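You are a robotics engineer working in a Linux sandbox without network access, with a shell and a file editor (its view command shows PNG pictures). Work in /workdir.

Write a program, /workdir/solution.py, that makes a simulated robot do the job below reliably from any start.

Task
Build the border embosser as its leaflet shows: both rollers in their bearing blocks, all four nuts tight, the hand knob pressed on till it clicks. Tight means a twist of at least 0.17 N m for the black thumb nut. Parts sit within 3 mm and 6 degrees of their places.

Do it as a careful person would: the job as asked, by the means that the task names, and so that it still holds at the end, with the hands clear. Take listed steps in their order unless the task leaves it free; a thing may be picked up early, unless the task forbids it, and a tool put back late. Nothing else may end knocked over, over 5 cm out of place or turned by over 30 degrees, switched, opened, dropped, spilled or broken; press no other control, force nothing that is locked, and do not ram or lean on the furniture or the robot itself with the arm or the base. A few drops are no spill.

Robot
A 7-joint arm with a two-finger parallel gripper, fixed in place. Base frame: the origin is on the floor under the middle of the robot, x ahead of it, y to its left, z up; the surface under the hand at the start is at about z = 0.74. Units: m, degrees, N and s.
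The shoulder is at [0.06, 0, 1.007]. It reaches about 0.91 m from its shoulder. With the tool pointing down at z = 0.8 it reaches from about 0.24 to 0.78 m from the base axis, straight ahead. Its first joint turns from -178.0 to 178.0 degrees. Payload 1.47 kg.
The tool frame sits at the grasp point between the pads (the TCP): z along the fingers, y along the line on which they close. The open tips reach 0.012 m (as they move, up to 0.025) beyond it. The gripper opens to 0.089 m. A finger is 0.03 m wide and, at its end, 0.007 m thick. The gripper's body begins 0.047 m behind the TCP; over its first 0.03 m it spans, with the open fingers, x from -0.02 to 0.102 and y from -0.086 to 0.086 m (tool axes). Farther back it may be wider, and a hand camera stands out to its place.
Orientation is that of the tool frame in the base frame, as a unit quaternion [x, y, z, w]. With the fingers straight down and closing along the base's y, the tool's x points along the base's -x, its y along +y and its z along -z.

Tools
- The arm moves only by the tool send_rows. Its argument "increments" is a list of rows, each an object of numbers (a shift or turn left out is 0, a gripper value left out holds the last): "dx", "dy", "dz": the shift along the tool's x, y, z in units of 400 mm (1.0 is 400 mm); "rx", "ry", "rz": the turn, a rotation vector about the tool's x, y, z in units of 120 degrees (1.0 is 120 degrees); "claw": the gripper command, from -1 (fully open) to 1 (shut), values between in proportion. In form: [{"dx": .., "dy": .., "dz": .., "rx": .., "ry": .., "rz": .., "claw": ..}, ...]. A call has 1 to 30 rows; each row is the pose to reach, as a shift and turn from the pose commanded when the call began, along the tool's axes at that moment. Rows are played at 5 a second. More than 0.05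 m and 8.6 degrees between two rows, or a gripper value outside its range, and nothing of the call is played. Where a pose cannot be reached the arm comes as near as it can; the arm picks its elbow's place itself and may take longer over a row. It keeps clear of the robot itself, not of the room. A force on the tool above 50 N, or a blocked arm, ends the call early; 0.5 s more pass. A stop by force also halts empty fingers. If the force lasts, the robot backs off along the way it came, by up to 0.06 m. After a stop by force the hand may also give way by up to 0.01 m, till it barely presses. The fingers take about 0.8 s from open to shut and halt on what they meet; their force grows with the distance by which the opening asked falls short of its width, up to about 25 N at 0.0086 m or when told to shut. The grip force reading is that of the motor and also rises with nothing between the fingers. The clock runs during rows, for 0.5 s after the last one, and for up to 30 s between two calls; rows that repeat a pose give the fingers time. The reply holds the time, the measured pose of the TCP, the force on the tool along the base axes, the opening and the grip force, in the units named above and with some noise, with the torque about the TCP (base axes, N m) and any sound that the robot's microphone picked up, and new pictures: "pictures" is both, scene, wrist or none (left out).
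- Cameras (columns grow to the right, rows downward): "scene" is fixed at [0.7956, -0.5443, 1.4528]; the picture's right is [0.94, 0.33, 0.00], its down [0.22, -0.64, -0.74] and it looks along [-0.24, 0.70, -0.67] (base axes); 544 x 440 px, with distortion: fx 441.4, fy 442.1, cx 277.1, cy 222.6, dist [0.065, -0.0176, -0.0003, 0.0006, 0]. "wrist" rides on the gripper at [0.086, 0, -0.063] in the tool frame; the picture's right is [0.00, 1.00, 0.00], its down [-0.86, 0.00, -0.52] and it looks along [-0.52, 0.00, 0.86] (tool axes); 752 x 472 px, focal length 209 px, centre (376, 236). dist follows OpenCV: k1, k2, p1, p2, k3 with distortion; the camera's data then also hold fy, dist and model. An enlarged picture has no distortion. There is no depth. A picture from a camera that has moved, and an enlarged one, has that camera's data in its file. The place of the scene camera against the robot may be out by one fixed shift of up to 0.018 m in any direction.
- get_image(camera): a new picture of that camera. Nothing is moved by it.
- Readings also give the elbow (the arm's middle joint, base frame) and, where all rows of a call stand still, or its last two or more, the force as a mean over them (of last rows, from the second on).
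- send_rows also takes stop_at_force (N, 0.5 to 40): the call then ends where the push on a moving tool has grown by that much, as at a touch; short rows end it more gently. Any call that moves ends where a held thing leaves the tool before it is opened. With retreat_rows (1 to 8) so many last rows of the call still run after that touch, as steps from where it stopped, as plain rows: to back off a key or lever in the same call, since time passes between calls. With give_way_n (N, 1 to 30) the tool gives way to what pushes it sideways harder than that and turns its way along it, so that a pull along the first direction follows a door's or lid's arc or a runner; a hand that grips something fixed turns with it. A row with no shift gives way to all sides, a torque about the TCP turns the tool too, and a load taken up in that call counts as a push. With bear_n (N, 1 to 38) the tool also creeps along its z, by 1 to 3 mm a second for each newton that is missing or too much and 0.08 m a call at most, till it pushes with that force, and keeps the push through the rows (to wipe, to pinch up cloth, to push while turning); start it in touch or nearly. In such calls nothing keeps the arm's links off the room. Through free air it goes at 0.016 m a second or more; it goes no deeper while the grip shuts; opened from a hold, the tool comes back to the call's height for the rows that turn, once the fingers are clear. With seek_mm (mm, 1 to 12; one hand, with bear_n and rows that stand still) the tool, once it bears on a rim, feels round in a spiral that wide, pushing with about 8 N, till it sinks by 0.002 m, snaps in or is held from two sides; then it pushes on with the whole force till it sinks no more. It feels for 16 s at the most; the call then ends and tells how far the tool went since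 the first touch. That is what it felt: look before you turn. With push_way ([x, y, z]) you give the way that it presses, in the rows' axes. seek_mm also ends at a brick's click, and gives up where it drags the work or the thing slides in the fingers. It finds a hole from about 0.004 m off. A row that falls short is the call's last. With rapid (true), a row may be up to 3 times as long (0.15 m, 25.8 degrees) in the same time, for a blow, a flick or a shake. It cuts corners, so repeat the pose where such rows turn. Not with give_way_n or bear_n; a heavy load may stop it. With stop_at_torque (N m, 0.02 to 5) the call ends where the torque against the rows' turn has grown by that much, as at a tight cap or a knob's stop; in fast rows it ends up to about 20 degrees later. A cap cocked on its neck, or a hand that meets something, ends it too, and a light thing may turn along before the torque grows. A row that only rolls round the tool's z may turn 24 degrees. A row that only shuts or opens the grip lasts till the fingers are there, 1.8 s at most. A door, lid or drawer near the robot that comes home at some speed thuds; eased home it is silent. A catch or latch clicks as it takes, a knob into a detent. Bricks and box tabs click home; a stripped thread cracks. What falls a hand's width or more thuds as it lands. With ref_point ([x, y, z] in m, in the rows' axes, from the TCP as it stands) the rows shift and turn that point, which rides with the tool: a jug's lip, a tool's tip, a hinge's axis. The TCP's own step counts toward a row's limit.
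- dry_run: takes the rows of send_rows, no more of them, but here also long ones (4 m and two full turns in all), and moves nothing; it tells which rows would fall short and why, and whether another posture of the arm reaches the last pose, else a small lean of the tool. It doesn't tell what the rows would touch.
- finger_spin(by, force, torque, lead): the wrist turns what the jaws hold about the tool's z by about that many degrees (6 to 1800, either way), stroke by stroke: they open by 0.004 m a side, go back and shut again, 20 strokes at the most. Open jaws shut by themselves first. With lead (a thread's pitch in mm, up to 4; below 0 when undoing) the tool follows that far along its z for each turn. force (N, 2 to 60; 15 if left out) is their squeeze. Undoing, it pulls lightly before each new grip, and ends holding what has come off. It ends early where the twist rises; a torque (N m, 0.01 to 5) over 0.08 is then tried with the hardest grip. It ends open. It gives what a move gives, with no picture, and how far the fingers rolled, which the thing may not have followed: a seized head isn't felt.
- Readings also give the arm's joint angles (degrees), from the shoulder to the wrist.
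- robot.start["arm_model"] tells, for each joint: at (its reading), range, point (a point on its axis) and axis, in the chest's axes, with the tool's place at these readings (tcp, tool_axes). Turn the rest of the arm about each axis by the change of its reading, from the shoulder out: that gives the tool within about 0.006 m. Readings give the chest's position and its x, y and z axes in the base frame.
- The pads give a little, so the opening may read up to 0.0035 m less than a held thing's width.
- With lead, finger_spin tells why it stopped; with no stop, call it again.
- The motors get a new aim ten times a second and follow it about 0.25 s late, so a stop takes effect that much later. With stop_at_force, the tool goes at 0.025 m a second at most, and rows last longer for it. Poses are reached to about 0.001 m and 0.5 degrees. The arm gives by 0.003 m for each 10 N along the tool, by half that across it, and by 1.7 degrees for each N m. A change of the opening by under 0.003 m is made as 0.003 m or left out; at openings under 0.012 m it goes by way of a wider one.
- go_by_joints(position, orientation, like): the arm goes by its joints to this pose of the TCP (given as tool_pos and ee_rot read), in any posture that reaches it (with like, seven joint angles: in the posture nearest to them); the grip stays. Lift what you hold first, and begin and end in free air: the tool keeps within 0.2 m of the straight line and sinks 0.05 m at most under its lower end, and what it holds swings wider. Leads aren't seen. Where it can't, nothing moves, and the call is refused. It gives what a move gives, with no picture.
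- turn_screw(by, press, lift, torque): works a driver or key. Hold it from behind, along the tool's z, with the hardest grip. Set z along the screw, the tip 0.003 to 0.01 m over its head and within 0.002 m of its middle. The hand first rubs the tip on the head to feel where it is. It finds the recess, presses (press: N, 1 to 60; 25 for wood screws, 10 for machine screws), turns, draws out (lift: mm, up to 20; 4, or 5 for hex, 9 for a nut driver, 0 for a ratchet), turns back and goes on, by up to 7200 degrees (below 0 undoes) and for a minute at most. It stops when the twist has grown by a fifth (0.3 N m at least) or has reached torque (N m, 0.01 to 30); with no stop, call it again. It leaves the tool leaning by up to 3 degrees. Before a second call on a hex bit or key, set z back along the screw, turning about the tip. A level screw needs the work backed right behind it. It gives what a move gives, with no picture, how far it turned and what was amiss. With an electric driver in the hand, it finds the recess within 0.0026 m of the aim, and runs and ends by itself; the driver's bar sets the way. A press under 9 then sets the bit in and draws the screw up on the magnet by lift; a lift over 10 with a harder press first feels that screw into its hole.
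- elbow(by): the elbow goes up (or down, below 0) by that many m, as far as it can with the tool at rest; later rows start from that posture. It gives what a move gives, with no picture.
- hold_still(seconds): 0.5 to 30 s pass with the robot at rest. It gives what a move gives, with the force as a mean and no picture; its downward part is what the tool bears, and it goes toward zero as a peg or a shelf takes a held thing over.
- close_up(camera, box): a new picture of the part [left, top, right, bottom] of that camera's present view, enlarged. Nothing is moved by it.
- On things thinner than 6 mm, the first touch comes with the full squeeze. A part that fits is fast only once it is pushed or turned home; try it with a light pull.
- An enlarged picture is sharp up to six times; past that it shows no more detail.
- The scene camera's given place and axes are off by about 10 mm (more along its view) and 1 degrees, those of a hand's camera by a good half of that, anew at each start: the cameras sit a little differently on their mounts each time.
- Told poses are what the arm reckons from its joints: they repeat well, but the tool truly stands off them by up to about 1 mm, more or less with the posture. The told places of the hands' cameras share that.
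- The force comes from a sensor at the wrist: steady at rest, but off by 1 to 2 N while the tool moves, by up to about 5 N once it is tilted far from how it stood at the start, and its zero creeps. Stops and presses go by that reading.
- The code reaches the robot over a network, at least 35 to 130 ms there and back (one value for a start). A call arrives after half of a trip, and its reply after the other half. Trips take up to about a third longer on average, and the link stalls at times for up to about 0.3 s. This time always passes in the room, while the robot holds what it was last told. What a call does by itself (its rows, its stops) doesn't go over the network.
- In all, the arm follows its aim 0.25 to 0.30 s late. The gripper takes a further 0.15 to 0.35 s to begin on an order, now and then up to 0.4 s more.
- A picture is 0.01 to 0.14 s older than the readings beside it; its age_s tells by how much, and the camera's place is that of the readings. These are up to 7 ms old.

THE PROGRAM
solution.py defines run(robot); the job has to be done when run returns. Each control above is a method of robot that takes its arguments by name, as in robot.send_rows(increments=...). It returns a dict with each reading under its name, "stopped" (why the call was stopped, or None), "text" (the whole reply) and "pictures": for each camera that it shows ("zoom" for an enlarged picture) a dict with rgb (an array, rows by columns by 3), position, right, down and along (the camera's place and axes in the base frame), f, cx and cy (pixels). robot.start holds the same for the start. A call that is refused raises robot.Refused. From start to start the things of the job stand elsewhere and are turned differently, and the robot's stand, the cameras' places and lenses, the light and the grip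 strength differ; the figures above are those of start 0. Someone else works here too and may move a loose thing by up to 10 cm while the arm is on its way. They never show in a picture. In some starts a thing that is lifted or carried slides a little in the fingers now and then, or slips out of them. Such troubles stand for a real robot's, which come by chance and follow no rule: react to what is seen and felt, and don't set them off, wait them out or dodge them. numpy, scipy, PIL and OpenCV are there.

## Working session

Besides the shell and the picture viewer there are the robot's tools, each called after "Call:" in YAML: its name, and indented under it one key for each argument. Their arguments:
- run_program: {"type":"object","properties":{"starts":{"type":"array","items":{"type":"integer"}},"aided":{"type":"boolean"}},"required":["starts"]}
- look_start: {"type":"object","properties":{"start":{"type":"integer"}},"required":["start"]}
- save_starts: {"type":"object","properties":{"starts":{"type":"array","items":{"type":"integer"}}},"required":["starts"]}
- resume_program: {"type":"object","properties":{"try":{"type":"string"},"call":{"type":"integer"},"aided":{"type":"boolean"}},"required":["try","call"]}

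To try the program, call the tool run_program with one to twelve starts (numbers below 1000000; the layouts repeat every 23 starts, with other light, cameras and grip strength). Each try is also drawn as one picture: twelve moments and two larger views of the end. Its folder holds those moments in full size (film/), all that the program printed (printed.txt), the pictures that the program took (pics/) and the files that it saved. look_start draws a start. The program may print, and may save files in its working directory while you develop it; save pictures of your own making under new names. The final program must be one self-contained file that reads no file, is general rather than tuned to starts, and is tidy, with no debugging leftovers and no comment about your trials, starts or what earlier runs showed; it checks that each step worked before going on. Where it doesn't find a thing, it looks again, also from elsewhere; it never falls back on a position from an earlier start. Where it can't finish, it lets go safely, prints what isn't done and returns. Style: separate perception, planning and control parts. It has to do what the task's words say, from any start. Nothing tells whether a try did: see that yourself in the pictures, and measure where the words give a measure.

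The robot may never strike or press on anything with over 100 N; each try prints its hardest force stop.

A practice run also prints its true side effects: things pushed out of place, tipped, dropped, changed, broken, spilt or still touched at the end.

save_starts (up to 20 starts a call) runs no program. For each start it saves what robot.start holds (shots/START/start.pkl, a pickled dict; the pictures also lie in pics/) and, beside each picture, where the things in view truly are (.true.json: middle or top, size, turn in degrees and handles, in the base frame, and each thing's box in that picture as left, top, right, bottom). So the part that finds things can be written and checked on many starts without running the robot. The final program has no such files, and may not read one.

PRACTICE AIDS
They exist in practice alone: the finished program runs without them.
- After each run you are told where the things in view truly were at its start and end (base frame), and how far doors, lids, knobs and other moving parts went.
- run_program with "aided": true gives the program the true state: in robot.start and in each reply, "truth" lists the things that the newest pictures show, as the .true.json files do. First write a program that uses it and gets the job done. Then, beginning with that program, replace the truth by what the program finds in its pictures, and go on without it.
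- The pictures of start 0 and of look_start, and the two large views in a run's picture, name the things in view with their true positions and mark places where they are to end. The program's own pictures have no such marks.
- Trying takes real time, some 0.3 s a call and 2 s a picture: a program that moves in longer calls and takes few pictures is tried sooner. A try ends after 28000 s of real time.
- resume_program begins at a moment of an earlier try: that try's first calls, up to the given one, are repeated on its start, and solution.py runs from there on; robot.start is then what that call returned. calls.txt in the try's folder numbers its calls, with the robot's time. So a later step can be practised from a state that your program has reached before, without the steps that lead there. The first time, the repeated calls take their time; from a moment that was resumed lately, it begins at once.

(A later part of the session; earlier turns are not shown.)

```bash
cd /workdir; cat src/30_edges.py src/32_search.py src/34_calibration.py
```

```text
# ======================================================================================
# Perception, part 1: fitting a known shape to the edges in pictures
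# ======================================================================================
class View:
    """A picture with its pinhole camera. told is the camera's pose as the robot reports it."""

    def __init__(self, picture, tool=None, screens=()):
        axes = np.array([picture['right'], picture['down'], picture['along']], float).T
        self.camera = self.told = pose(Rotation.from_matrix(axes).as_matrix(), picture['position'])
        self.rgb, self.f = np.ascontiguousarray(picture['rgb']), picture['f']
        self.middle = np.array([picture['cx'], picture['cy']], float) - 0.5
        self.size = np.array(self.rgb.shape[1::-1])
        self.tool, self.screens, self.masks = tool, screens, {}
        self.white = np.full(3, 180, np.float32)

    def tones(self):
        return cv2.GaussianBlur(np.log(self.rgb.astype(np.float32) + 24), (0, 0), 0.7)

    def colours(self):
        """Hue, saturation and brightness, with the light's own colour taken out."""
        return cv2.cvtColor(cv2.blur(self.rgb / self.white, (5, 5)), cv2.COLOR_RGB2HSV)

    @property
    def eye(self):
        return self.camera[:3, 3]

    def project(self, points):
        local = carry(inv(self.camera), points)
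        depth = np.maximum(local[..., 2:], 1e-3)
        return self.middle + self.f * local[..., :2] / depth

    def rays(self, pixels):
        flat = (np.asarray(pixels, float) - self.middle) / self.f
        return np.concatenate([flat, np.ones_like(flat[..., :1])], -1) @ self.camera[:3, :3].T

    def on_level(self, pixels, height):
        """Where the rays through the pixels meet the horizontal plane at that height."""
        rays = self.rays(pixels)
        return self.eye + rays * ((height - self.eye[2]) / np.minimum(rays[..., 2:], -1e-3))

    def inside(self, pixels, margin=3):
        return ((pixels >= margin) & (pixels <= self.size - 1 - margin)).all(-1)

    def pixel_size(self, point):
        return max(carry(inv(self.camera), point)[2], 0.02) / self.f

    def unscreened(self, points, others=()):
        """Which points neither the hand nor the other bodies (shape, pose) hide."""
        free = np.ones(len(points), bool)
        for shape, T in [*self.screens, *others]:
            back = inv(T)
            free &= ~shape.hides(carry(back, self.eye), carry(back, points), 0.8 * MM)
        return free


def sample(image, pixels):
    flat = pixels.reshape(len(pixels), -1, 2).astype(np.float32)
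    values = cv2.remap(image, flat[..., 0], flat[..., 1], cv2.INTER_LINEAR, borderMode=cv2.BORDER_REPLICATE)
    return values.reshape(pixels.shape[:-1] + image.shape[2:])


class EdgeMatches:
    """The visible edge points of a shape in one view, each with the picture's edges found across it."""
    STEP, KEPT, FAINT, INDEPENDENT = 0.5, 4, 0.022, 30

    def __init__(self, view, shape, T, reach, others=()):
        self.view = view
        points, tangents = shape.contour(carry(inv(T), view.eye))
        world = carry(T, points)
        pixels = view.project(world)
        along = view.project(carry(T, points + 0.1 * MM * tangents)) - pixels
        keep = view.inside(pixels) & view.unscreened(world, others)
        keep &= np.linalg.norm(along, axis=1) * view.pixel_size(carry(T, shape.centre)) > 0.02 * MM
        self.share = keep.mean() if len(keep) else 0.0
        self.points, self.pixels, along = points[keep], pixels[keep], unit(along[keep])
        cells = np.floor(self.pixels * view.pixel_size(carry(T, shape.centre)) / (2 * MM))
        self.distinct = np.unique(cells, axis=0, return_index=True)[1]
        self.normals = np.c_[-along[:, 1], along[:, 0]]
        self.offsets = self.strengths = np.zeros((0, self.KEPT))
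        if keep.any():
            self._search(along, reach)

    def _search(self, along, reach):
        steps = np.arange(-np.ceil(reach) - 2, np.ceil(reach) + 2.01, self.STEP)
        line = self.pixels[:, None] + steps[:, None] * self.normals[:, None]
        profile = sum(sample(self.view.tones, line + k * along[:, None]) for k in (-2, -1, 0, 1, 2)) / 5
        slope = np.linalg.norm(profile[:, 2:] - profile[:, :-2], axis=2) / (2 * self.STEP * np.sqrt(3))
        before, at, after = slope[:, :-2], slope[:, 1:-1], slope[:, 2:]
        peaks = np.where((at >= before) & (at > after), at, 0)
        fine = steps[2:-2] + 0.5 * self.STEP * (before - after) / np.minimum(before - 2 * at + after, -1e-9)
        best = np.argsort(-peaks, axis=1)[:, :self.KEPT]
        peaks = np.take_along_axis(peaks, best, 1)
        self.offsets = np.where(peaks > 0, np.take_along_axis(fine, best, 1), 1e3)
        rank = np.sqrt(peaks / (peaks[:, :1] + 1e-9))
        self.strengths = rank * peaks ** 2 / (peaks ** 2 + self.FAINT ** 2)

    def _likelihoods(self, T, sigma):
        moved = ((self.view.project(carry(T, self.points)) - self.pixels) * self.normals).sum(1)
        misses = self.offsets - moved[:, None]
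        return misses, self.strengths * np.exp(-0.5 * (misses / sigma) ** 2)

    def support(self, T, sigma):
        return self._likelihoods(T, sigma)[1].max(1)

    def linearise(self, T, sigma):
        """Residuals in pixels, their weights, and their slopes for a step of the shape and of the camera.

        Neighbouring points err alike, so all of them together count as no more than INDEPENDENT.
        """
        misses, likely = self._likelihoods(T, sigma)
        total = likely.sum(1)
        residuals = (misses * likely).sum(1) / (total + 1e-9)
        to_camera = inv(self.view.camera) @ T
        local = carry(to_camera, self.points)
        pull = np.c_[self.normals, -(self.normals * local[:, :2]).sum(1) / local[:, 2]] * self.view.f / local[:, 2:]
        own = pull @ to_camera[:3, :3]
        weights = total / (total + 0.15) / sigma ** 2 * self.INDEPENDENT / max(len(total), self.INDEPENDENT)
        return residuals, weights, np.c_[own, np.cross(self.points, own)], -np.c_[pull, np.cross(local, pull)]


@dataclass
class Fit:
    pose: np.ndarray
    support: float      # the share of the visible edges that the pictures bear out
    evidence: float     # the length of the edges that are borne out, less that of those that are not
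    share: float        # the share of the edges that are in view
    spread: np.ndarray  # covariance of the pose, in the shape's own axes


def fit_shape(views, shape, guess, reach, others=(), slack=(30 * MM, 30.0), anchor=None):
    """Moves the shape from the guess, by up to about reach, till its edges lie on those of the views.

    slack tells how far (shift, degrees; one value or three each) the pose may be from anchor (default: the guess).
    """
    T, anchor = guess.copy(), guess if anchor is None else anchor
    firm = np.diag(1 / np.r_[np.broadcast_to(slack[0], 3), np.radians(np.broadcast_to(slack[1], 3))] ** 2)
    stages = max(2, int(np.ceil(np.log2(reach / (0.3 * MM)))) + 1)
    for stage in range(stages):
        blur = shape.rough if stage == stages - 1 else max(shape.rough, 0.5 * reach * 0.5 ** stage)
        sigmas = [max(0.9, blur / v.pixel_size(carry(T, shape.centre))) for v in views]
        matches = [EdgeMatches(v, shape, T, 2.5 * s + 1, others) for v, s in zip(views, sigmas)]
        for _ in range(5):
            normal, right = firm.copy(), -firm @ untwist(inv(anchor) @ T)
            for match, sigma in zip(matches, sigmas):
                residuals, weights, slopes, _ = match.linearise(T, sigma)
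                weighted = slopes.T * weights
                normal += weighted @ slopes
                right += weighted @ residuals
            T = T @ twist(np.linalg.solve(normal, right))
    supports = [m.support(T, max(1.0, 2 * shape.rough / m.view.pixel_size(carry(T, shape.centre)))) for m in matches]
    evidence = sum((2.5 * support[m.distinct] - 1.5).sum() for m, support in zip(matches, supports))
    support = np.concatenate(supports)
    return Fit(T, support.mean() if len(support) > 12 else 0.0, evidence, max(m.share for m in matches),
               np.linalg.inv(normal))
# ======================================================================================
# Perception, part 2: finding parts by their paint and outline
# ======================================================================================
PAINTS = {  # ranges of hue, saturation and brightness, the last against the table's
    'red': ((-25, 20), (0.4, 1), (0.1, 9)), 'gold': ((26, 62), (0.4, 1), (0.1, 9)),
    'wood': ((18, 48), (0.25, 0.7), (0.35, 9)), 'teal': ((145, 200), (0.2, 1), (0.1, 9)),
    'blue': ((200, 250), (0.3, 1), (0.1, 9)), 'purple': ((250, 305), (0.25, 1), (0.1, 9)),
    'black': ((0, 360), (0, 0.4), (0, 0.55)), 'white': ((0, 360), (0, 0.35), (0.42, 9)),
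    'silver': ((0, 360), (0, 0.25), (0.33, 9)), 'table': ((0, 360), (0, 0.25), (0.62, 9)),
    'mat': ((85, 185), (0.07, 0.2), (0.12, 0.65))}


def white_point(view):
    """The colour of the light, taken from the bright parts of a wide picture."""
    pixels = view.rgb.reshape(-1, 3).astype(np.float32)
    pixels = pixels[pixels.max(1) < 250]
    return np.median(pixels[pixels.sum(1) >= np.percentile(pixels.sum(1), 75)], axis=0)


def paint_mask(view, paint):
    if paint not in view.masks:
        hue, saturation, value = cv2.split(view.colours)
        (first, last), (palest, purest), (darkest, brightest) = PAINTS[paint]
        mask = (((hue - first) % 360 <= last - first) & (saturation >= palest) & (saturation <= purest)
                & (value >= darkest) & (value <= brightest))
        view.masks[paint] = mask if paint == 'mat' else mask & ~paint_mask(view, 'mat')
    return view.masks[paint]


def paint_share(view, kind, T, others=()):
    """How many points on the part's painted faces show in the view, and how many of them in its paint."""
    points = kind.shape.skin[::max(1, len(kind.shape.skin) // 150)]
    points = kind.shape.centre + (points - kind.shape.centre) * 0.9
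    eye = carry(inv(T), view.eye)
    along, painted = kind.shape.first_hit(eye, points - eye)
    hits = carry(T, (eye + (points - eye) * np.minimum(along, 9)[:, None])[painted & (along < 9)])
    u, v = view.project(hits[view.inside(view.project(hits)) & view.unscreened(hits, others)]).round().astype(int).T
    return len(u), paint_mask(view, kind.paint)[v, u].sum()


class EdgeChart:
    """For every pixel of a view and each of eight directions, how near an edge of that direction runs."""
    DIRECTIONS = 8

    def __init__(self, view, pixel_size, tolerance):
        self.view, self.scale = view, min(1.0, 2.5 * pixel_size / tolerance)
        tones = cv2.resize(view.tones, None, fx=self.scale, fy=self.scale, interpolation=cv2.INTER_AREA)
        gx, gy = (cv2.Scharr(tones, cv2.CV_32F, k, 1 - k) / 32 for k in (1, 0))
        xx, xy, yy = (gx * gx).mean(2), (gx * gy).mean(2), (gy * gy).mean(2)
        power, across = np.hypot(xx - yy, 2 * xy), 0.5 * np.arctan2(2 * xy, xx - yy)
        strength = power / (power + 0.05 ** 2)
        width = 2 * int(round(0.6 * tolerance * self.scale / pixel_size)) + 1
        disc = cv2.getStructuringElement(cv2.MORPH_ELLIPSE, (width, width))
        layers = [strength * np.sin(across - k * np.pi / self.DIRECTIONS) ** 16 for k in range(self.DIRECTIONS)]
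        near = np.array([cv2.GaussianBlur(cv2.dilate(layer, disc), (0, 0), 0.8) for layer in layers])
        self.layers = near - 0.5 * np.roll(near, self.DIRECTIONS // 2, axis=0)
        self.layers[:, [0, -1], :] = self.layers[:, :, [0, -1]] = 0.1

    def scores(self, places, points, tangents):
        """The mean nearness of edges to the points (with their tangents) when they are shifted to each place."""
        view, (_, rows, columns) = self.view, self.layers.shape
        anchor = points + places.mean(0)
        along = view.project(anchor + MM * tangents) - view.project(anchor)
        layer = np.round(np.arctan2(along[:, 1], along[:, 0]) * self.DIRECTIONS / np.pi).astype(int) % self.DIRECTIONS
        a, b = carry(inv(view.camera), places).astype(np.float32), (points @ view.camera[:3, :3]).astype(np.float32)
        zoom = np.float32(view.f * self.scale) / np.maximum(a[:, 2:] + b[:, 2], 0.01)
        u, v = (np.clip((a[:, k:k + 1] + b[:, k]) * zoom + np.float32((view.middle[k] + 0.5) * self.scale), 0, size - 1)
                .astype(np.int32) for k, size in enumerate((columns, rows)))
        return self.layers.ravel()[(layer * rows + v) * columns + u].mean(1)


@functools.lru_cache(maxsize=None)
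def rest_poses(kind, rest, tolerance):
    """The different ways to turn a part that has its rest-th direction up, standing at the origin."""
    return kind.restings(kind.rests[rest], np.zeros(3), min(20.0, np.degrees(1.5 * tolerance / kind.shape.radius)))


@functools.lru_cache(maxsize=None)
def sketch(shape, direction):
    """A sparse contour of the shape as it shows from a direction, given as three whole numbers."""
    points, tangents = shape.contour(shape.centre + 0.35 * unit(np.array(direction) + 0.01))
    chosen = np.linspace(0, len(points) - 1, min(len(points), 80)).astype(int)
    return points[chosen], tangents[chosen]


def propose(view, kind, rests, level, allowed, count, tolerance=2.5 * MM):
    """The best (score, pose) pairs for a part lying at that level, in places (n x 3) that allowed lets through."""
    corners = view.on_level(lattice((0, 0), view.size - 1, 1e4), level)
    corners = np.clip(corners, view.eye - 0.7, view.eye + 0.7)
    places = lattice(np.r_[corners.min(0)[:2], level], np.r_[corners.max(0)[:2], level], tolerance)
    middles = places + Z * min(kind.shape.high - kind.shape.low) / 2
    keep = view.inside(view.project(middles)) & allowed(places)
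    places, middles = places[keep], middles[keep]
    if not len(places):
        return []
    pixel_size = view.pixel_size(middles.mean(0))
    painted = cv2.blur(paint_mask(view, kind.paint).astype(np.float32), (int(12 * MM / pixel_size) | 1,) * 2)
    chart = EdgeChart(view, pixel_size, tolerance)
    window = (int(1.2 * kind.shape.radius * chart.scale / pixel_size) | 1,) * 2
    busy = cv2.blur((chart.layers.max(0) > 0.45).astype(np.float32), window)
    u, v = view.project(middles).astype(int).T
    keep = (painted[v, u] > 0.45) & (busy[(v * chart.scale).astype(int), (u * chart.scale).astype(int)] > 0.05)
    places = places[keep][view.unscreened(middles[keep])]
    cells = np.unique(np.floor(places[:, :2] / 0.1), axis=0, return_inverse=True)[1].ravel()
    found = []
    for cell in np.unique(cells):
        here = places[cells == cell]
        for T in (T for rest in rests for T in rest_poses(kind, rest, tolerance)):
            towards_eye = T[:3, :3].T @ unit(view.eye - here.mean(0))
            points, tangents = sketch(kind.shape, tuple(np.round(5 * towards_eye).astype(int)))
            points, tangents = carry(T, points), tangents @ T[:3, :3].T
            likely = here[np.argsort(-chart.scores(here, points[::4], tangents[::4]))[:100]]
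            scores = chart.scores(likely, points, tangents)
            for _ in range(min(count, 4)):
                best = scores.argmax()
                found.append((scores[best], shift(likely[best]) @ T))
                scores = np.where(np.linalg.norm(likely - likely[best], axis=1) < 12 * MM, -1, scores)
    return leading(kind, found, count)


def scan(view, shape, T, within, swivel, tolerance=2.5 * MM):
    """Where the upright shape shows best, up to that far from T and turned by up to swivel degrees."""
    places = T[:3, 3] + lattice((-within, -within, 0), (within, within, 0), tolerance)
    chart = EdgeChart(view, view.pixel_size(T[:3, 3]), tolerance)
    points, tangents = shape.contour(carry(inv(T), view.eye))
    chosen = np.linspace(0, len(points) - 1, 200).astype(int)
    found = []
    for yaw in np.arange(-swivel, swivel + 1, 2):
        R = (turn(Z, yaw) @ T)[:3, :3]
        p, t = points[chosen] @ R.T, tangents[chosen] @ R.T
        likely = places[np.argsort(-chart.scores(places, p[::5], t[::5]))[:100]]
        scores = chart.scores(likely, p, t)
        found.append((scores.max(), pose(R, likely[scores.argmax()])))
    return max(found, key=lambda guess: guess[0])[1]


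def leading(kind, guesses, count):
    """Of (score, pose) pairs, those for the count best places: at each the best, and other turns that come near it."""
    groups = []
    for score, T in sorted(guesses, key=lambda guess: -guess[0])[:100 * count]:
        group = next((g for g in groups if np.linalg.norm(kind.middle(T) - kind.middle(g[0][1])) < 14 * MM), None)
        if group is None:
            groups.append([(score, T)])
        elif len(group) < 3 and score > 0.82 * group[0][0] and all(kind.apart(T, other)[1] > 35 for _, other in group):
            group.append((score, T))
    return [guess for group in groups[:count] for guess in group]
# ======================================================================================
# Perception, part 3: how the camera sits on the hand, and where the leaflet stands
# ======================================================================================
@dataclass
class Mounting:
    told: np.ndarray                                               # the reported camera in the tool frame
    error: np.ndarray = field(default_factory=lambda: np.eye(4))   # the true camera in the reported one's frame
    offset: np.ndarray = field(default_factory=lambda: np.zeros(3))  # of camera reports against tool readings

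    def camera_at(self, tool):
        return tool @ self.told @ self.error

    def correct(self, view):
        view.camera = shift(-self.offset) @ view.told @ self.error
        return view

    def calibrate(self, views, fits, height):
        """Finds the mounting from fits of one level thing, at that height, seen with the hand turned in several ways.

        Returns the thing's pose.
        """
        def place(x):
            return shift(x[6], x[7], height) @ turn(Z, x[8]) @ twist(np.r_[0, 0, 0, x[9:], 0])

        def misfit(x):
            misses = [weight @ untwist(inv(place(x)) @ shift(-self.offset) @ view.told @ twist(x[:6]) @ seen)
                      for view, seen, weight in zip(views, seen_from_camera, weights)]
            return np.concatenate(misses + [x[:3] / (10 * MM), x[3:6] / np.radians(0.7), x[9:] / np.radians(0.15)])

        design = np.vstack([np.c_[v.tool[:3, :3], np.eye(3, 2)] for v in views])
        solution = np.linalg.lstsq(design, np.concatenate([v.told[:3, 3] - v.tool[:3, 3] for v in views]))[0]
        self.told = pose(mean_rotation([inv(v.tool) @ v.told for v in views]), solution[:3])
        self.offset = np.r_[solution[3:], 0]
        seen_from_camera = [inv(view.camera) @ fit.pose for view, fit in zip(views, fits)]
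        arm_spread = np.diag([0.4 * MM] * 3 + [np.radians(0.05)] * 3) ** 2
        weights = [np.linalg.inv(np.linalg.cholesky(fit.spread + arm_spread)) for fit in fits]
        first = fits[0].pose
        guess = np.r_[np.zeros(6), first[:2, 3], heading(first[:3, 0]), 0, 0]
        x = least_squares(misfit, guess, loss='soft_l1', f_scale=2).x
        self.error = twist(x[:6])
        return place(x)


def triangulate_features(first, second):
    """Points in space for the printed detail that both views show."""
    sift = cv2.SIFT_create(contrastThreshold=0.015)
    (keys_a, codes_a), (keys_b, codes_b) = (sift.detectAndCompute(v.rgb, None) for v in (first, second))
    if min(len(keys_a), len(keys_b)) < 10:
        return np.zeros((0, 3))
    pairs = [m for m, n in cv2.BFMatcher().knnMatch(codes_a, codes_b, k=2) if m.distance < 0.8 * n.distance]
    a = unit(first.rays(np.reshape([keys_a[m.queryIdx].pt for m in pairs], (-1, 2))))
    b = unit(second.rays(np.reshape([keys_b[m.trainIdx].pt for m in pairs], (-1, 2))))
    normal, baseline = np.cross(a, b), second.eye - first.eye
    depth = (np.cross(baseline, b) * normal).sum(1) / ((normal ** 2).sum(1) + 1e-12)
    meet = (np.abs(unit(normal) @ baseline) < 4 * MM) & (depth > 0.15) & (depth < 1.0)
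    return (first.eye + a * depth[:, None])[meet]


def find_leaflet(views, table):
    """The pose of the upright, printed leaflet that the two views show, or None."""
    points = triangulate_features(*views)
    points = points[points[:, 2] > table + 0.025]
    if len(points) < 25:
        return None
    trios = points[np.random.default_rng(0).integers(len(points), size=(400, 3))]
    normals = unit(np.cross(trios[:, 1] - trios[:, 0], trios[:, 2] - trios[:, 0]))
    near = np.abs(np.einsum('tpk,tk->tp', points - trios[:, :1], normals)) < 5 * MM
    upright = (np.abs(normals[:, 2]) < 0.9) & (np.linalg.norm(normals, axis=1) > 0.5)
    points = points[near[(near.sum(1) * upright).argmax()]]
    points = points[(np.linalg.norm(points - points[:, None], axis=2) < 0.08).sum(1) > 3]
    if len(points) < 20:
        return None
    groups = connected_components(np.linalg.norm(points - points[:, None], axis=2) < 0.1)[1]
    points = points[groups == np.bincount(groups).argmax()]
    normal = np.linalg.svd(points - points.mean(0), full_matrices=False)[2][2]
    normal = normal * np.sign(normal[2])
    along = unit(np.cross(Z, normal))
    T = pose(np.array([along, np.cross(normal, along), normal]).T, points.mean(0))
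    T = T @ shift(np.percentile(carry(inv(T), points)[:, 0], [1, 99]).mean(), (table - T[2, 3]) / T[2, 1], 0)
    fits = [fit_shape(views, LEAFLET, T @ shift_mm(x, 0, 0), 8 * MM, slack=(10 * MM, 1.5)) for x in (-20, 0, 20)]
    return max(fits, key=lambda fit: fit.support).pose
```

```bash
cd /workdir; cat src/36_finder.py src/40_bench.py src/55_planning.py src/57_grasping.py
```

```text
# ======================================================================================
# Perception, part 4: telling the true parts from what only looks like them
# ======================================================================================
DOUBTFUL, LIKELY, CERTAIN = 0.25, 0.5, 0.7


@dataclass(eq=False)
class Part:
    """A loose part, where it was last seen, and how well the pictures bore that out."""
    kind: Kind
    pose: np.ndarray
    belief: float = 1.0
    way_out: np.ndarray = None  # for one that is stuck on its guides: the shift that frees it, in the base's frame

    @property
    def body(self):
        return self.kind.shape, self.pose

    @property
    def middle(self):
        return self.kind.middle(self.pose)

    @property
    def points(self):
        return carry(self.pose, self.kind.shape.skin)

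    def overlaps(self, other):
        if np.linalg.norm(self.middle - other.middle) > self.kind.shape.radius + other.kind.shape.radius:
            return False
        return any((b.kind.shape.distance(carry(inv(b.pose), a.points)) < 0.5 * MM).mean() > 0.15
                   for a, b in ((self, other), (other, self)))


def weigh(views, kind, fit, others=()):
    """The part as fitted, believed in as far as both its edges and its paint show."""
    seen, painted = np.sum([paint_share(view, kind, fit.pose, others) for view in views], axis=0)
    return Part(kind, fit.pose, fit.support * min(1.0, painted / (0.75 * seen + 1)) * min(1.0, fit.share / 0.5))


def best_fit(views, kind, starts, others, reach=3.5 * MM, slack=(8 * MM, 12)):
    fits = [fit_shape(views, kind.shape, T, reach, others, slack) for T in starts]
    return max((weigh(views, kind, fit, others) for fit in fits), key=lambda part: part.belief)


def likeliest_turn(views, part, others):
    """The part as it is, or turned in a look-alike way that fits its holes and notches clearly better."""
    kind = part.kind
    if part.belief < DOUBTFUL or not kind.look_alikes:
        return part
    same, *turned = (fit_shape(views, kind.shape, part.pose @ T, 1.5 * MM, others, (1.5 * MM, 2))
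                     for T in [np.eye(4)] + kind.look_alikes)
    best = max(turned, key=lambda fit: fit.evidence)
    return weigh(views, kind, best, others) if best.evidence > same.evidence + 4 else part


def examine(views, kind, guess, eye, others=()):
    """Fits the part near a guess that was made from eye, trying other depths and, if in doubt, other tilts."""
    middle = kind.middle(guess)
    views = [v for v in views if v.inside(v.project(middle), 0)]
    if not views:
        return Part(kind, guess, 0.0)
    part = best_fit(views, kind, [shift(unit(eye - middle) * depth * MM) @ guess for depth in (-5, 1, 7)], others)
    if DOUBTFUL < part.belief < CERTAIN:
        tilt = min(25.0, np.degrees(6 * MM / kind.shape.radius) + 5)
        tilted = [turn(axis, s * tilt, part.middle) @ part.pose for axis in (X, Y) for s in SIDES]
        part = max(part, best_fit(views, kind, tilted, others), key=lambda part: part.belief)
    part = likeliest_turn(views, part, others)
    return Part(kind, kind.levelled(part.pose), part.belief)


def find_parts(views, kind, count, rests, level, allowed, others=()):
    """The parts of the kind that the views may show, of which about count are expected, the likeliest first."""
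    guesses = [(score, T, view) for view in views for score, T in propose(view, kind, rests, level, allowed, count + 1)]
    found = []
    for score, T, view in sorted(guesses, key=lambda guess: -guess[0]):
        sure = without_overlaps([part for part in found if part.belief > CERTAIN])
        same = [part for part in sure if part.overlaps(Part(kind, T))]
        if score > (0.3 if len(sure) < count else 0.45) and not any(kind.apart(T, p.pose)[1] < 35 for p in same):
            found.append(examine(views, kind, T, view.eye, others))
    return without_overlaps(found)


def without_overlaps(parts):
    kept = []
    for part in sorted(parts, key=lambda part: -part.belief):
        if not any(part.overlaps(other) for other in kept):
            kept.append(part)
    return kept


def chart_paint(views, paint, places, others=()):
    """For each of the places, in how many views it shows, and in how many of them in that paint."""
    shows, painted = np.zeros((2, len(places)), int)
    for view in views:
        pixels = view.project(places)
        seen = np.flatnonzero(view.inside(pixels))
        seen = seen[view.unscreened(places[seen], others)]
        u, v = pixels[seen].round().astype(int).T
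        shows[seen] += 1
        painted[seen] += paint_mask(view, paint)[v, u]
    return shows, painted


def find_mat(views, middle, level, others):
    """The corners (4 x 2) of the dark mat around the middle, or None."""
    flat = lattice(middle[:2] - 0.6, middle[:2] + 0.6, 6 * MM)
    places = np.c_[flat, np.full(len(flat), level)]
    shows, bare = chart_paint(views, 'table', places, others)
    dark = (2 * bare <= shows) & (chart_paint(views, 'table', places)[0] > 0)
    dark = dark.astype(np.uint8).reshape(len(np.unique(flat[:, 0])), -1)
    dark = cv2.morphologyEx(dark, cv2.MORPH_OPEN, cv2.getStructuringElement(cv2.MORPH_ELLIPSE, (9, 9)))
    labels = cv2.connectedComponents(dark)[1].ravel()
    if not labels.any():
        return None
    return cv2.boxPoints(cv2.minAreaRect(flat[labels == np.bincount(labels)[1:].argmax() + 1].astype(np.float32)))


def find_rests(views, outline, level, others):
    """Points on the wooden rests and chocks, which stand up to that level on the mat."""
    flat = lattice(outline.min(0), outline.max(0), 3 * MM)
    places = np.c_[flat, np.full(len(flat), level)]
    shows, wooden = chart_paint(views, 'wood', places, others)
    return places[2 * wooden > shows]
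# ======================================================================================
# Perception, part 5: what is known of the bench
# ======================================================================================
class Bench:
    def __init__(self, base):
        self.base = base
        self.mat, self.leaflet = None, None
        self.fixed = np.zeros((0, 3))   # points on things that stay where they are
        self.hindrances = []            # arrays of points where the fingers seem to have met something unseen
        self.loose = []                 # parts that lie about
        self.missed = []                # parts that were not there when the hand came for them
        self.done = []                  # steps whose parts sit on the base

    @property
    def mat_level(self):
        return self.base[2, 3] - PLATE_THICKNESS * MM

    @property
    def table_level(self):
        return self.mat_level - MAT_THICKNESS * MM

    @property
    def mounted(self):
        return [Part(step.kind, self.base @ step.seat) for step in self.done]

    @property
    def assembly(self):
        return [Part(BASE, self.base)] + self.mounted

    @property
    def built(self):
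        """The base with all that is mounted on it, as one shape in the base's frame."""
        return Group([(BASE.shape, np.eye(4))] + [(step.kind.shape, step.seat) for step in self.done], 0.35)

    def seat_place(self, step):
        return step.kind.middle(self.base @ step.seat)

    def bodies(self, without=None):
        return [part.body for part in self.assembly + self.loose if part is not without]

    def loose_of(self, kind):
        return [part for part in self.loose if part.kind is kind]

    def wanted(self, kind):
        return sum(step.kind is kind for step in STEPS if step not in self.done)

    def lacks(self, kind):
        return sum(part.belief >= LIKELY for part in self.loose_of(kind)) < self.wanted(kind)

    def strike_off(self, part):
        self.loose.remove(part)
        self.missed.append(part)

    def within_mat(self, point):
        """How far inside the mat's edge the point is."""
        return np.inf if self.mat is None else cv2.pointPolygonTest(self.mat, tuple(map(float, point[:2])), True)

    def off_mat(self, part):
        lies_low = part.kind.bottom(part.pose) < self.mat_level - 3.5 * MM
        return self.within_mat(part.middle) < (10 * MM if lies_low else -22 * MM)

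    def obstacles(self, without=None):
        """All there is to hit, but for that part; beside the mat, its floor is the table."""
        points = [part.points for part in self.assembly + self.loose if part is not without]
        points += [self.fixed, *self.hindrances]
        if self.leaflet is not None:
            right, top, _ = LEAFLET.high + 4 * MM
            points.append(carry(self.leaflet, lattice((-right, 0, 3 * MM), (right, top, 3 * MM), 10 * MM)))
        return Obstacles(np.vstack(points), self.table_level if without and self.off_mat(without) else self.mat_level)

    def before_leaflet(self, places):
        if self.leaflet is None:
            return np.ones(len(places), bool)
        x, _, z = carry(inv(self.leaflet), places).T
        return (z > 3 * MM) | (np.abs(x) > LEAFLET.high[0])

    def over_base(self, places):
        local = carry(inv(self.base), places)[:, :2]
        return ((local > BASE.shape.low[:2]) & (local < BASE.shape.high[:2])).all(1)

    def in_the_way(self, part):
        return part.way_out is not None or self.over_base(part.points).any()

    def take_stock(self, found):
        """Merges newly found parts into the known ones. Of two that overlap, the likelier stays."""
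        found = [part for part in found if part.belief > LIKELY and not any(part.overlaps(m) for m in self.mounted)]
        for part in found:
            part.belief *= 0.85 ** sum(part.kind is old.kind and part.overlaps(old) for old in self.missed)
        kept = [old for old in self.loose if not any(new.kind is old.kind and new.overlaps(old) for new in found)]
        self.loose = []
        for part in without_overlaps(kept + found):
            if len(self.loose_of(part.kind)) < self.wanted(part.kind):
                self.loose.append(part)

    def resting_places(self, part):
        """Poses in which the part can be laid down: a list for each of a few handy spots and each way up."""
        kind, points = part.kind, self.obstacles(part).points
        places = carry(self.base, lattice((-0.36, -0.2, 0), (0.36, 0.04, 0), 0.015))
        places[:, 2] = self.mat_level
        room = KDTree(points[:, :2]).query(places[:, :2])[0]
        merit = np.minimum(room, 0.07) - 0.1 * np.abs(np.hypot(*places[:, :2].T) - 0.55)
        spots, options = [], []
        for k in np.argsort(-merit):
            spot = places[k]
            if room[k] < 0.025 or self.within_mat(spot) < 0.045 or any(np.linalg.norm(spot - s) < 0.1 for s in spots):
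                continue
            near = points[np.linalg.norm(points - spot, axis=1) < 0.15]
            here = [[T for T in kind.restings(up, spot) if (kind.shape.distance(carry(inv(T), near)) > 0.012).all()]
                    for up in kind.rests]
            if all(here):
                spots.append(spot)
                options += here
            if len(spots) == 3:
                break
        return options
# ======================================================================================
# Planning, part 2: keeping clear
# ======================================================================================
TALLEST_PART = 55 * MM  # a loose part may have been moved, so longer ways pass above any of them


@functools.lru_cache(maxsize=256)
def hand_body(opening, shut=None):
    """The hand as boxes (n x 2 x 3) in the tool frame; with shut, all that it sweeps on closing that far."""
    wide, narrow = (np.array([(s.low, s.high) for s in finger_solids(width) + PALM_SOLIDS + CAMERA_SOLIDS])
                    for width in (opening, opening if shut is None else shut))
    return np.stack([np.minimum(wide, narrow)[:, 0], np.maximum(wide, narrow)[:, 1]], axis=1)


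def extents(body, direction):
    """How far the boxes reach against and along a direction."""
    ends = body * direction
    return ends.min(1).sum(1).min(), ends.max(1).sum(1).max()


@dataclass
class Obstacles:
    """Points on all that the hand has to miss, over a level floor."""
    points: np.ndarray
    floor: float = -np.inf

    def shortfall(self, body, T, margin, way=-Z):
        """How far before T the body, coming along way, would get within margin of something (0 or less: it doesn't)."""
        lowest = T[2, 3] + extents(body, T[2, :3])[0]
        under_floor = self.floor + max(min(margin, MM), margin - 2 * MM) - lowest
        points, ray = carry(inv(T), self.points[self.points[:, 2] > lowest - 0.03 - margin]), T[:3, :3].T @ way
        for across in swing(Z, ray)[:3, :2].T:
            low, high = extents(body, across)
            points = points[np.abs(points @ across - (low + high) / 2) < (high - low) / 2 + 2 * margin]
        ray = np.where(np.abs(ray) < 1e-9, 1e-9, ray)
        a, b = (body[:, 0] - margin - points[:, None]) / ray, (body[:, 1] + margin - points[:, None]) / ray
        first, last = np.maximum(a, b).min(2), np.minimum(a, b).max(2)
        return max(first[first > last].max(initial=-0.03), under_floor / max(-way[2], 0.01))


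def plan_route(kinematics, obstacles, body, start, end):
    """Poses from start to end, a row apart: up, over all that is in the way, and down."""
    across = [start] + kinematics.crossing(start, end, 0.04, 7.5)
    heights = np.array([T[2, 3] + obstacles.shortfall(body, T, 0.018) for T in across])
    if np.linalg.norm((end - start)[:2, 3]) > 0.04:
        heights = np.maximum(heights, [obstacles.floor + TALLEST_PART - extents(body, T[2, :3])[0] for T in across])
    heights[[0, -1]] = np.maximum(heights[[0, -1]], [start[2, 3], end[2, 3]])
    heights = np.maximum(heights, np.maximum(np.r_[heights[1:], 0], np.r_[0, heights[:-1]]))
    heights = np.maximum(heights, min(start[2, 3], end[2, 3]))
    rows_apart = np.abs(np.subtract.outer(*[np.arange(len(across))] * 2))
    heights = (heights - 0.022 * rows_apart).max(1)
    across = [shift(0, 0, height - T[2, 3]) @ T for height, T in zip(heights, across)]
    rise = straight(start, across[0], 0.025, 7.5) if across[0][2, 3] > start[2, 3] + MM else []
    return rise + across[1:] + straight(across[-1], end, 0.025, 7.5) + [end]


def plan_vantage(kinematics, obstacles, mount, eye, facing=None):
    """A free pose in reach that has the camera looking down from as near to eye as can be, or None."""
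    outward = carry(turn(Z, kinematics.bearing(shift(eye))), X)
    facings = [heading(-outward)] if facing is None else [facing, heading(-outward)]
    for pull, rise, facing in sorted(itertools.product(np.arange(-0.12, 0.31, 0.03), (0, 0.05, 0.1), facings),
                                     key=lambda option: abs(option[0]) + 1.5 * option[1]):
        T = viewpoint(mount, eye - pull * outward + rise * Z, facing, 25)
        if kinematics.reaches(T) and obstacles.shortfall(hand_body(FULL_OPENING), T, 0.025) <= 0:
            return T
    return None
# ======================================================================================
# Planning, part 3: how to take a part so that it can also be put where it belongs
# ======================================================================================
STAND_OFF = 40 * MM
PAD_SPOTS = [(0, 8, 0), (0, 5, 4), (0, 3, 10), (-8, 8, 6), (8, 8, 6), (-8, 5, 10), (8, 5, 10),
             (-11, 8, 14), (11, 8, 14), (-11, 3, 20), (11, 3, 20)]  # mm off the pad's middle, mm from its tip, cost
CLEARANCES = [(6, 3, 0), (4, 1.5, 12), (3, 0.3, 30)]                # mm beside the part, mm to other things, cost
RELEASE_GAP, LAY_FALL = 3.5 * MM, 18 * MM


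@dataclass(eq=False)
class Grasp:
    """The tool's pose in the frame of a part that it holds."""
    kind: Kind
    tool: np.ndarray
    width: float
    cost: float

    def opening(self, gap):
        return min(self.width + 2 * gap, FULL_OPENING)

    def fingertips(self):
        corner = np.array([15 * MM, self.width / 2 + 7.5 * MM, 0])
        return carry(self.tool, lattice(-corner, corner, 1) + fingertip_reach(self.width) * Z)

    def clears_part(self):
        body = hand_body(self.opening(6 * MM), self.width + 3 * MM)
        return Obstacles(self.kind.shape.skin).shortfall(body, self.tool, 1.2 * MM, self.tool[:3, 2]) <= 0


@functools.lru_cache(maxsize=None)
def grasps_of(kind):
    grasps = []
    for hold, side, lean in itertools.product(kind.holds, SIDES, range(-180, 180, 10)):
        y, z = side * hold.across, carry(turn(hold.across, lean), -X if hold.across @ Z else -Z)
        at_hold = pose(np.array([np.cross(y, z), y, z]).T, hold.point)
        grasps += [Grasp(kind, at_hold @ shift(-aside * MM, 0, depth * MM - fingertip_reach(hold.width)),
                         hold.width, hold.cost + cost) for aside, depth, cost in PAD_SPOTS]
    return grasps


@dataclass
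class Goal:
    """Poses that would all do for a part, the way in which it comes to them, and how far short it may be let go."""
    poses: list
    way: np.ndarray
    fall: float
    lead_in: np.ndarray = field(default_factory=lambda: 30 * MM * Z)  # from the goal to where the part arrives first

    def fall_from(self, obstacles, grasp, tool):
        """How far short of the tool pose the hand has to let go, and what that costs; inf where it is too far."""
        body = hand_body(grasp.opening(RELEASE_GAP), grasp.width)
        for margin, cost in ((3 * MM, 0), (1.5 * MM, 15)):
            fall = max(0.0, obstacles.shortfall(body, tool, margin, self.way))
            if fall <= self.fall:
                return fall, cost + 0.6 * fall / MM
        return np.inf, np.inf


@dataclass
class Transfer:
    """A way to move a part from where it lies (start) to a goal (end), with one grasp."""
    grasp: Grasp
    start: np.ndarray
    opening: float
    end: np.ndarray
    cost: float

    @property
    def pick(self):
        return self.start @ self.grasp.tool


def room_to_pick(obstacles, grasp, tool):
    """The opening with which the hand gets to the tool pose, and what that costs; inf where it does not."""
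    for gap, margin, cost in CLEARANCES:
        body = hand_body(grasp.opening(gap * MM), grasp.width)
        if (obstacles.shortfall(body, tool, margin * MM, tool[:3, 2]) <= 0
                and obstacles.shortfall(body, tool @ shift(-STAND_OFF * Z), margin * MM) <= 0):
            return grasp.opening(gap * MM), cost
    return None, np.inf


def lowest_fingertip(grasps, poses):
    """How low the fingertips come, for each grasp (rows) of a part at each of the poses (columns)."""
    tips = np.array([grasp.fingertips for grasp in grasps])
    return (tips @ poses[:, 2, :3].T).min(1) + poses[:, 2, 3]


def plan_transfer(kinematics, obstacles, part, goal, failed=()):
    """The easiest transfer of the part to the goal, or None. It shuns the tool poses at which picking has failed."""
    def cheapest(poses, strains, grasp, budget, room):
        best = (None, None, np.inf)
        for k in np.argsort(strains):
            if strains[k] >= min(budget, best[2]):
                break
            detail, cost = room(obstacles, grasp, poses[k] @ grasp.tool)
            if strains[k] + cost < best[2] and kinematics.reaches(poses[k] @ grasp.tool):
                best = (poses[k], detail, strains[k] + cost)
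        return best

    grasps = grasps_of(part.kind)
    tools, costs = np.array([g.tool for g in grasps])[:, None], np.array([g.cost for g in grasps])
    starts, ends = part.pose @ np.array(part.kind.equivalents(15)), np.array(goal.poses)
    at_start, at_end = (np.maximum(kinematics.strain(poses @ tools), kinematics.strain(shift(beyond) @ poses @ tools))
                        for poses, beyond in ((starts, STAND_OFF * Z), (ends, goal.lead_in)))
    at_start[lowest_fingertip(grasps, starts) < obstacles.floor] = np.inf
    at_end[lowest_fingertip(grasps, ends) < obstacles.floor - goal.fall] = np.inf
    for tool in failed:
        unlike = np.abs(starts @ tools - tool)
        at_start += 40 * ((unlike[..., :3, :3].max((2, 3)) < 0.25) & (unlike[..., 3].max(2) < 10 * MM))
    least = costs + at_start.min(1) + at_end.min(1)
    best, limit = None, np.inf
    for k in np.argsort(least):
        grasp = grasps[k]
        if least[k] >= limit:
            break
        if not grasp.clears_part:
            continue
        start, opening, pick = cheapest(starts, at_start[k], grasp, limit - grasp.cost - at_end[k].min(), room_to_pick)
        if start is None:
            continue
        end, _, place = cheapest(ends, at_end[k], grasp, limit - grasp.cost - pick, goal.fall_from)
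        if grasp.cost + pick + place < limit:
            best = Transfer(grasp, start, opening, end, grasp.cost + pick + place)
            limit = best.cost - 1
    return best


def can_be_lifted(kinematics, obstacles, part):
    return plan_transfer(kinematics, obstacles, part, Goal([shift(STAND_OFF * Z) @ part.pose], -Z, 0)) is not None


def stopovers(kinematics, obstacles, kind, places, goal):
    """Yields goals on the places (lists of poses): first those from which one grasp gets to the goal, then any."""
    def leading_on(poses):
        onward = [transfer for T in poses if (transfer := plan_transfer(kinematics, obstacles, Part(kind, T), goal))]
        return [transfer.start for transfer in onward if transfer.cost < min(other.cost for other in onward) + 20]

    for poses in filter(None, itertools.chain(map(leading_on, places), places)):
        yield Goal([T @ E for T in poses for E in kind.equivalents(30)], -Z, LAY_FALL)


def plan_nudge(kinematics, obstacles, part, allowed):
    """The tool poses between which the shut fingers push a hemmed-in part to where it can be lifted, or None."""
    def room(offset):
        return part.kind.shape.distance(carry(inv(part.pose), obstacles.points - offset)).min()

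    body, least_room = hand_body(0), min(room(0), 2 * MM) - MM
    tips = np.r_[part.middle[:2], max(obstacles.floor, part.kind.bottom(part.pose)) + 3 * MM]
    outward = carry(turn(Z, heading(tips)), X)
    for distance, angle in itertools.product((20 * MM, 45 * MM, 90 * MM), range(0, 360, 30)):
        way = carry(turn(Z, angle), X)
        stages = lattice([0], [distance], 5 * MM) * way
        moved = Part(part.kind, shift(stages[-1]) @ part.pose)
        if not allowed(moved.middle) or min(map(room, stages)) < least_room:
            continue
        for lean, roll in itertools.product((0, 0.5), (90, -90, 0, 180)):
            at_part = tool_pose(tips + 8 * MM * lean * Z, angle + roll, lean * outward - Z)
            at_part = at_part @ shift(-fingertip_reach(0) * Z)
            start = shift(-way * Obstacles(part.points).shortfall(body, at_part, 2 * MM, way)) @ at_part
            push = [shift(offset) @ start for offset in stages]
            if (all(map(kinematics.reaches, (push[0], push[-1])))
                    and all(obstacles.shortfall(body, T, MM) <= 0 for T in push)):
                if can_be_lifted(kinematics, obstacles, moved):
                    return push[0], push[-1]
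                break
    return None
```

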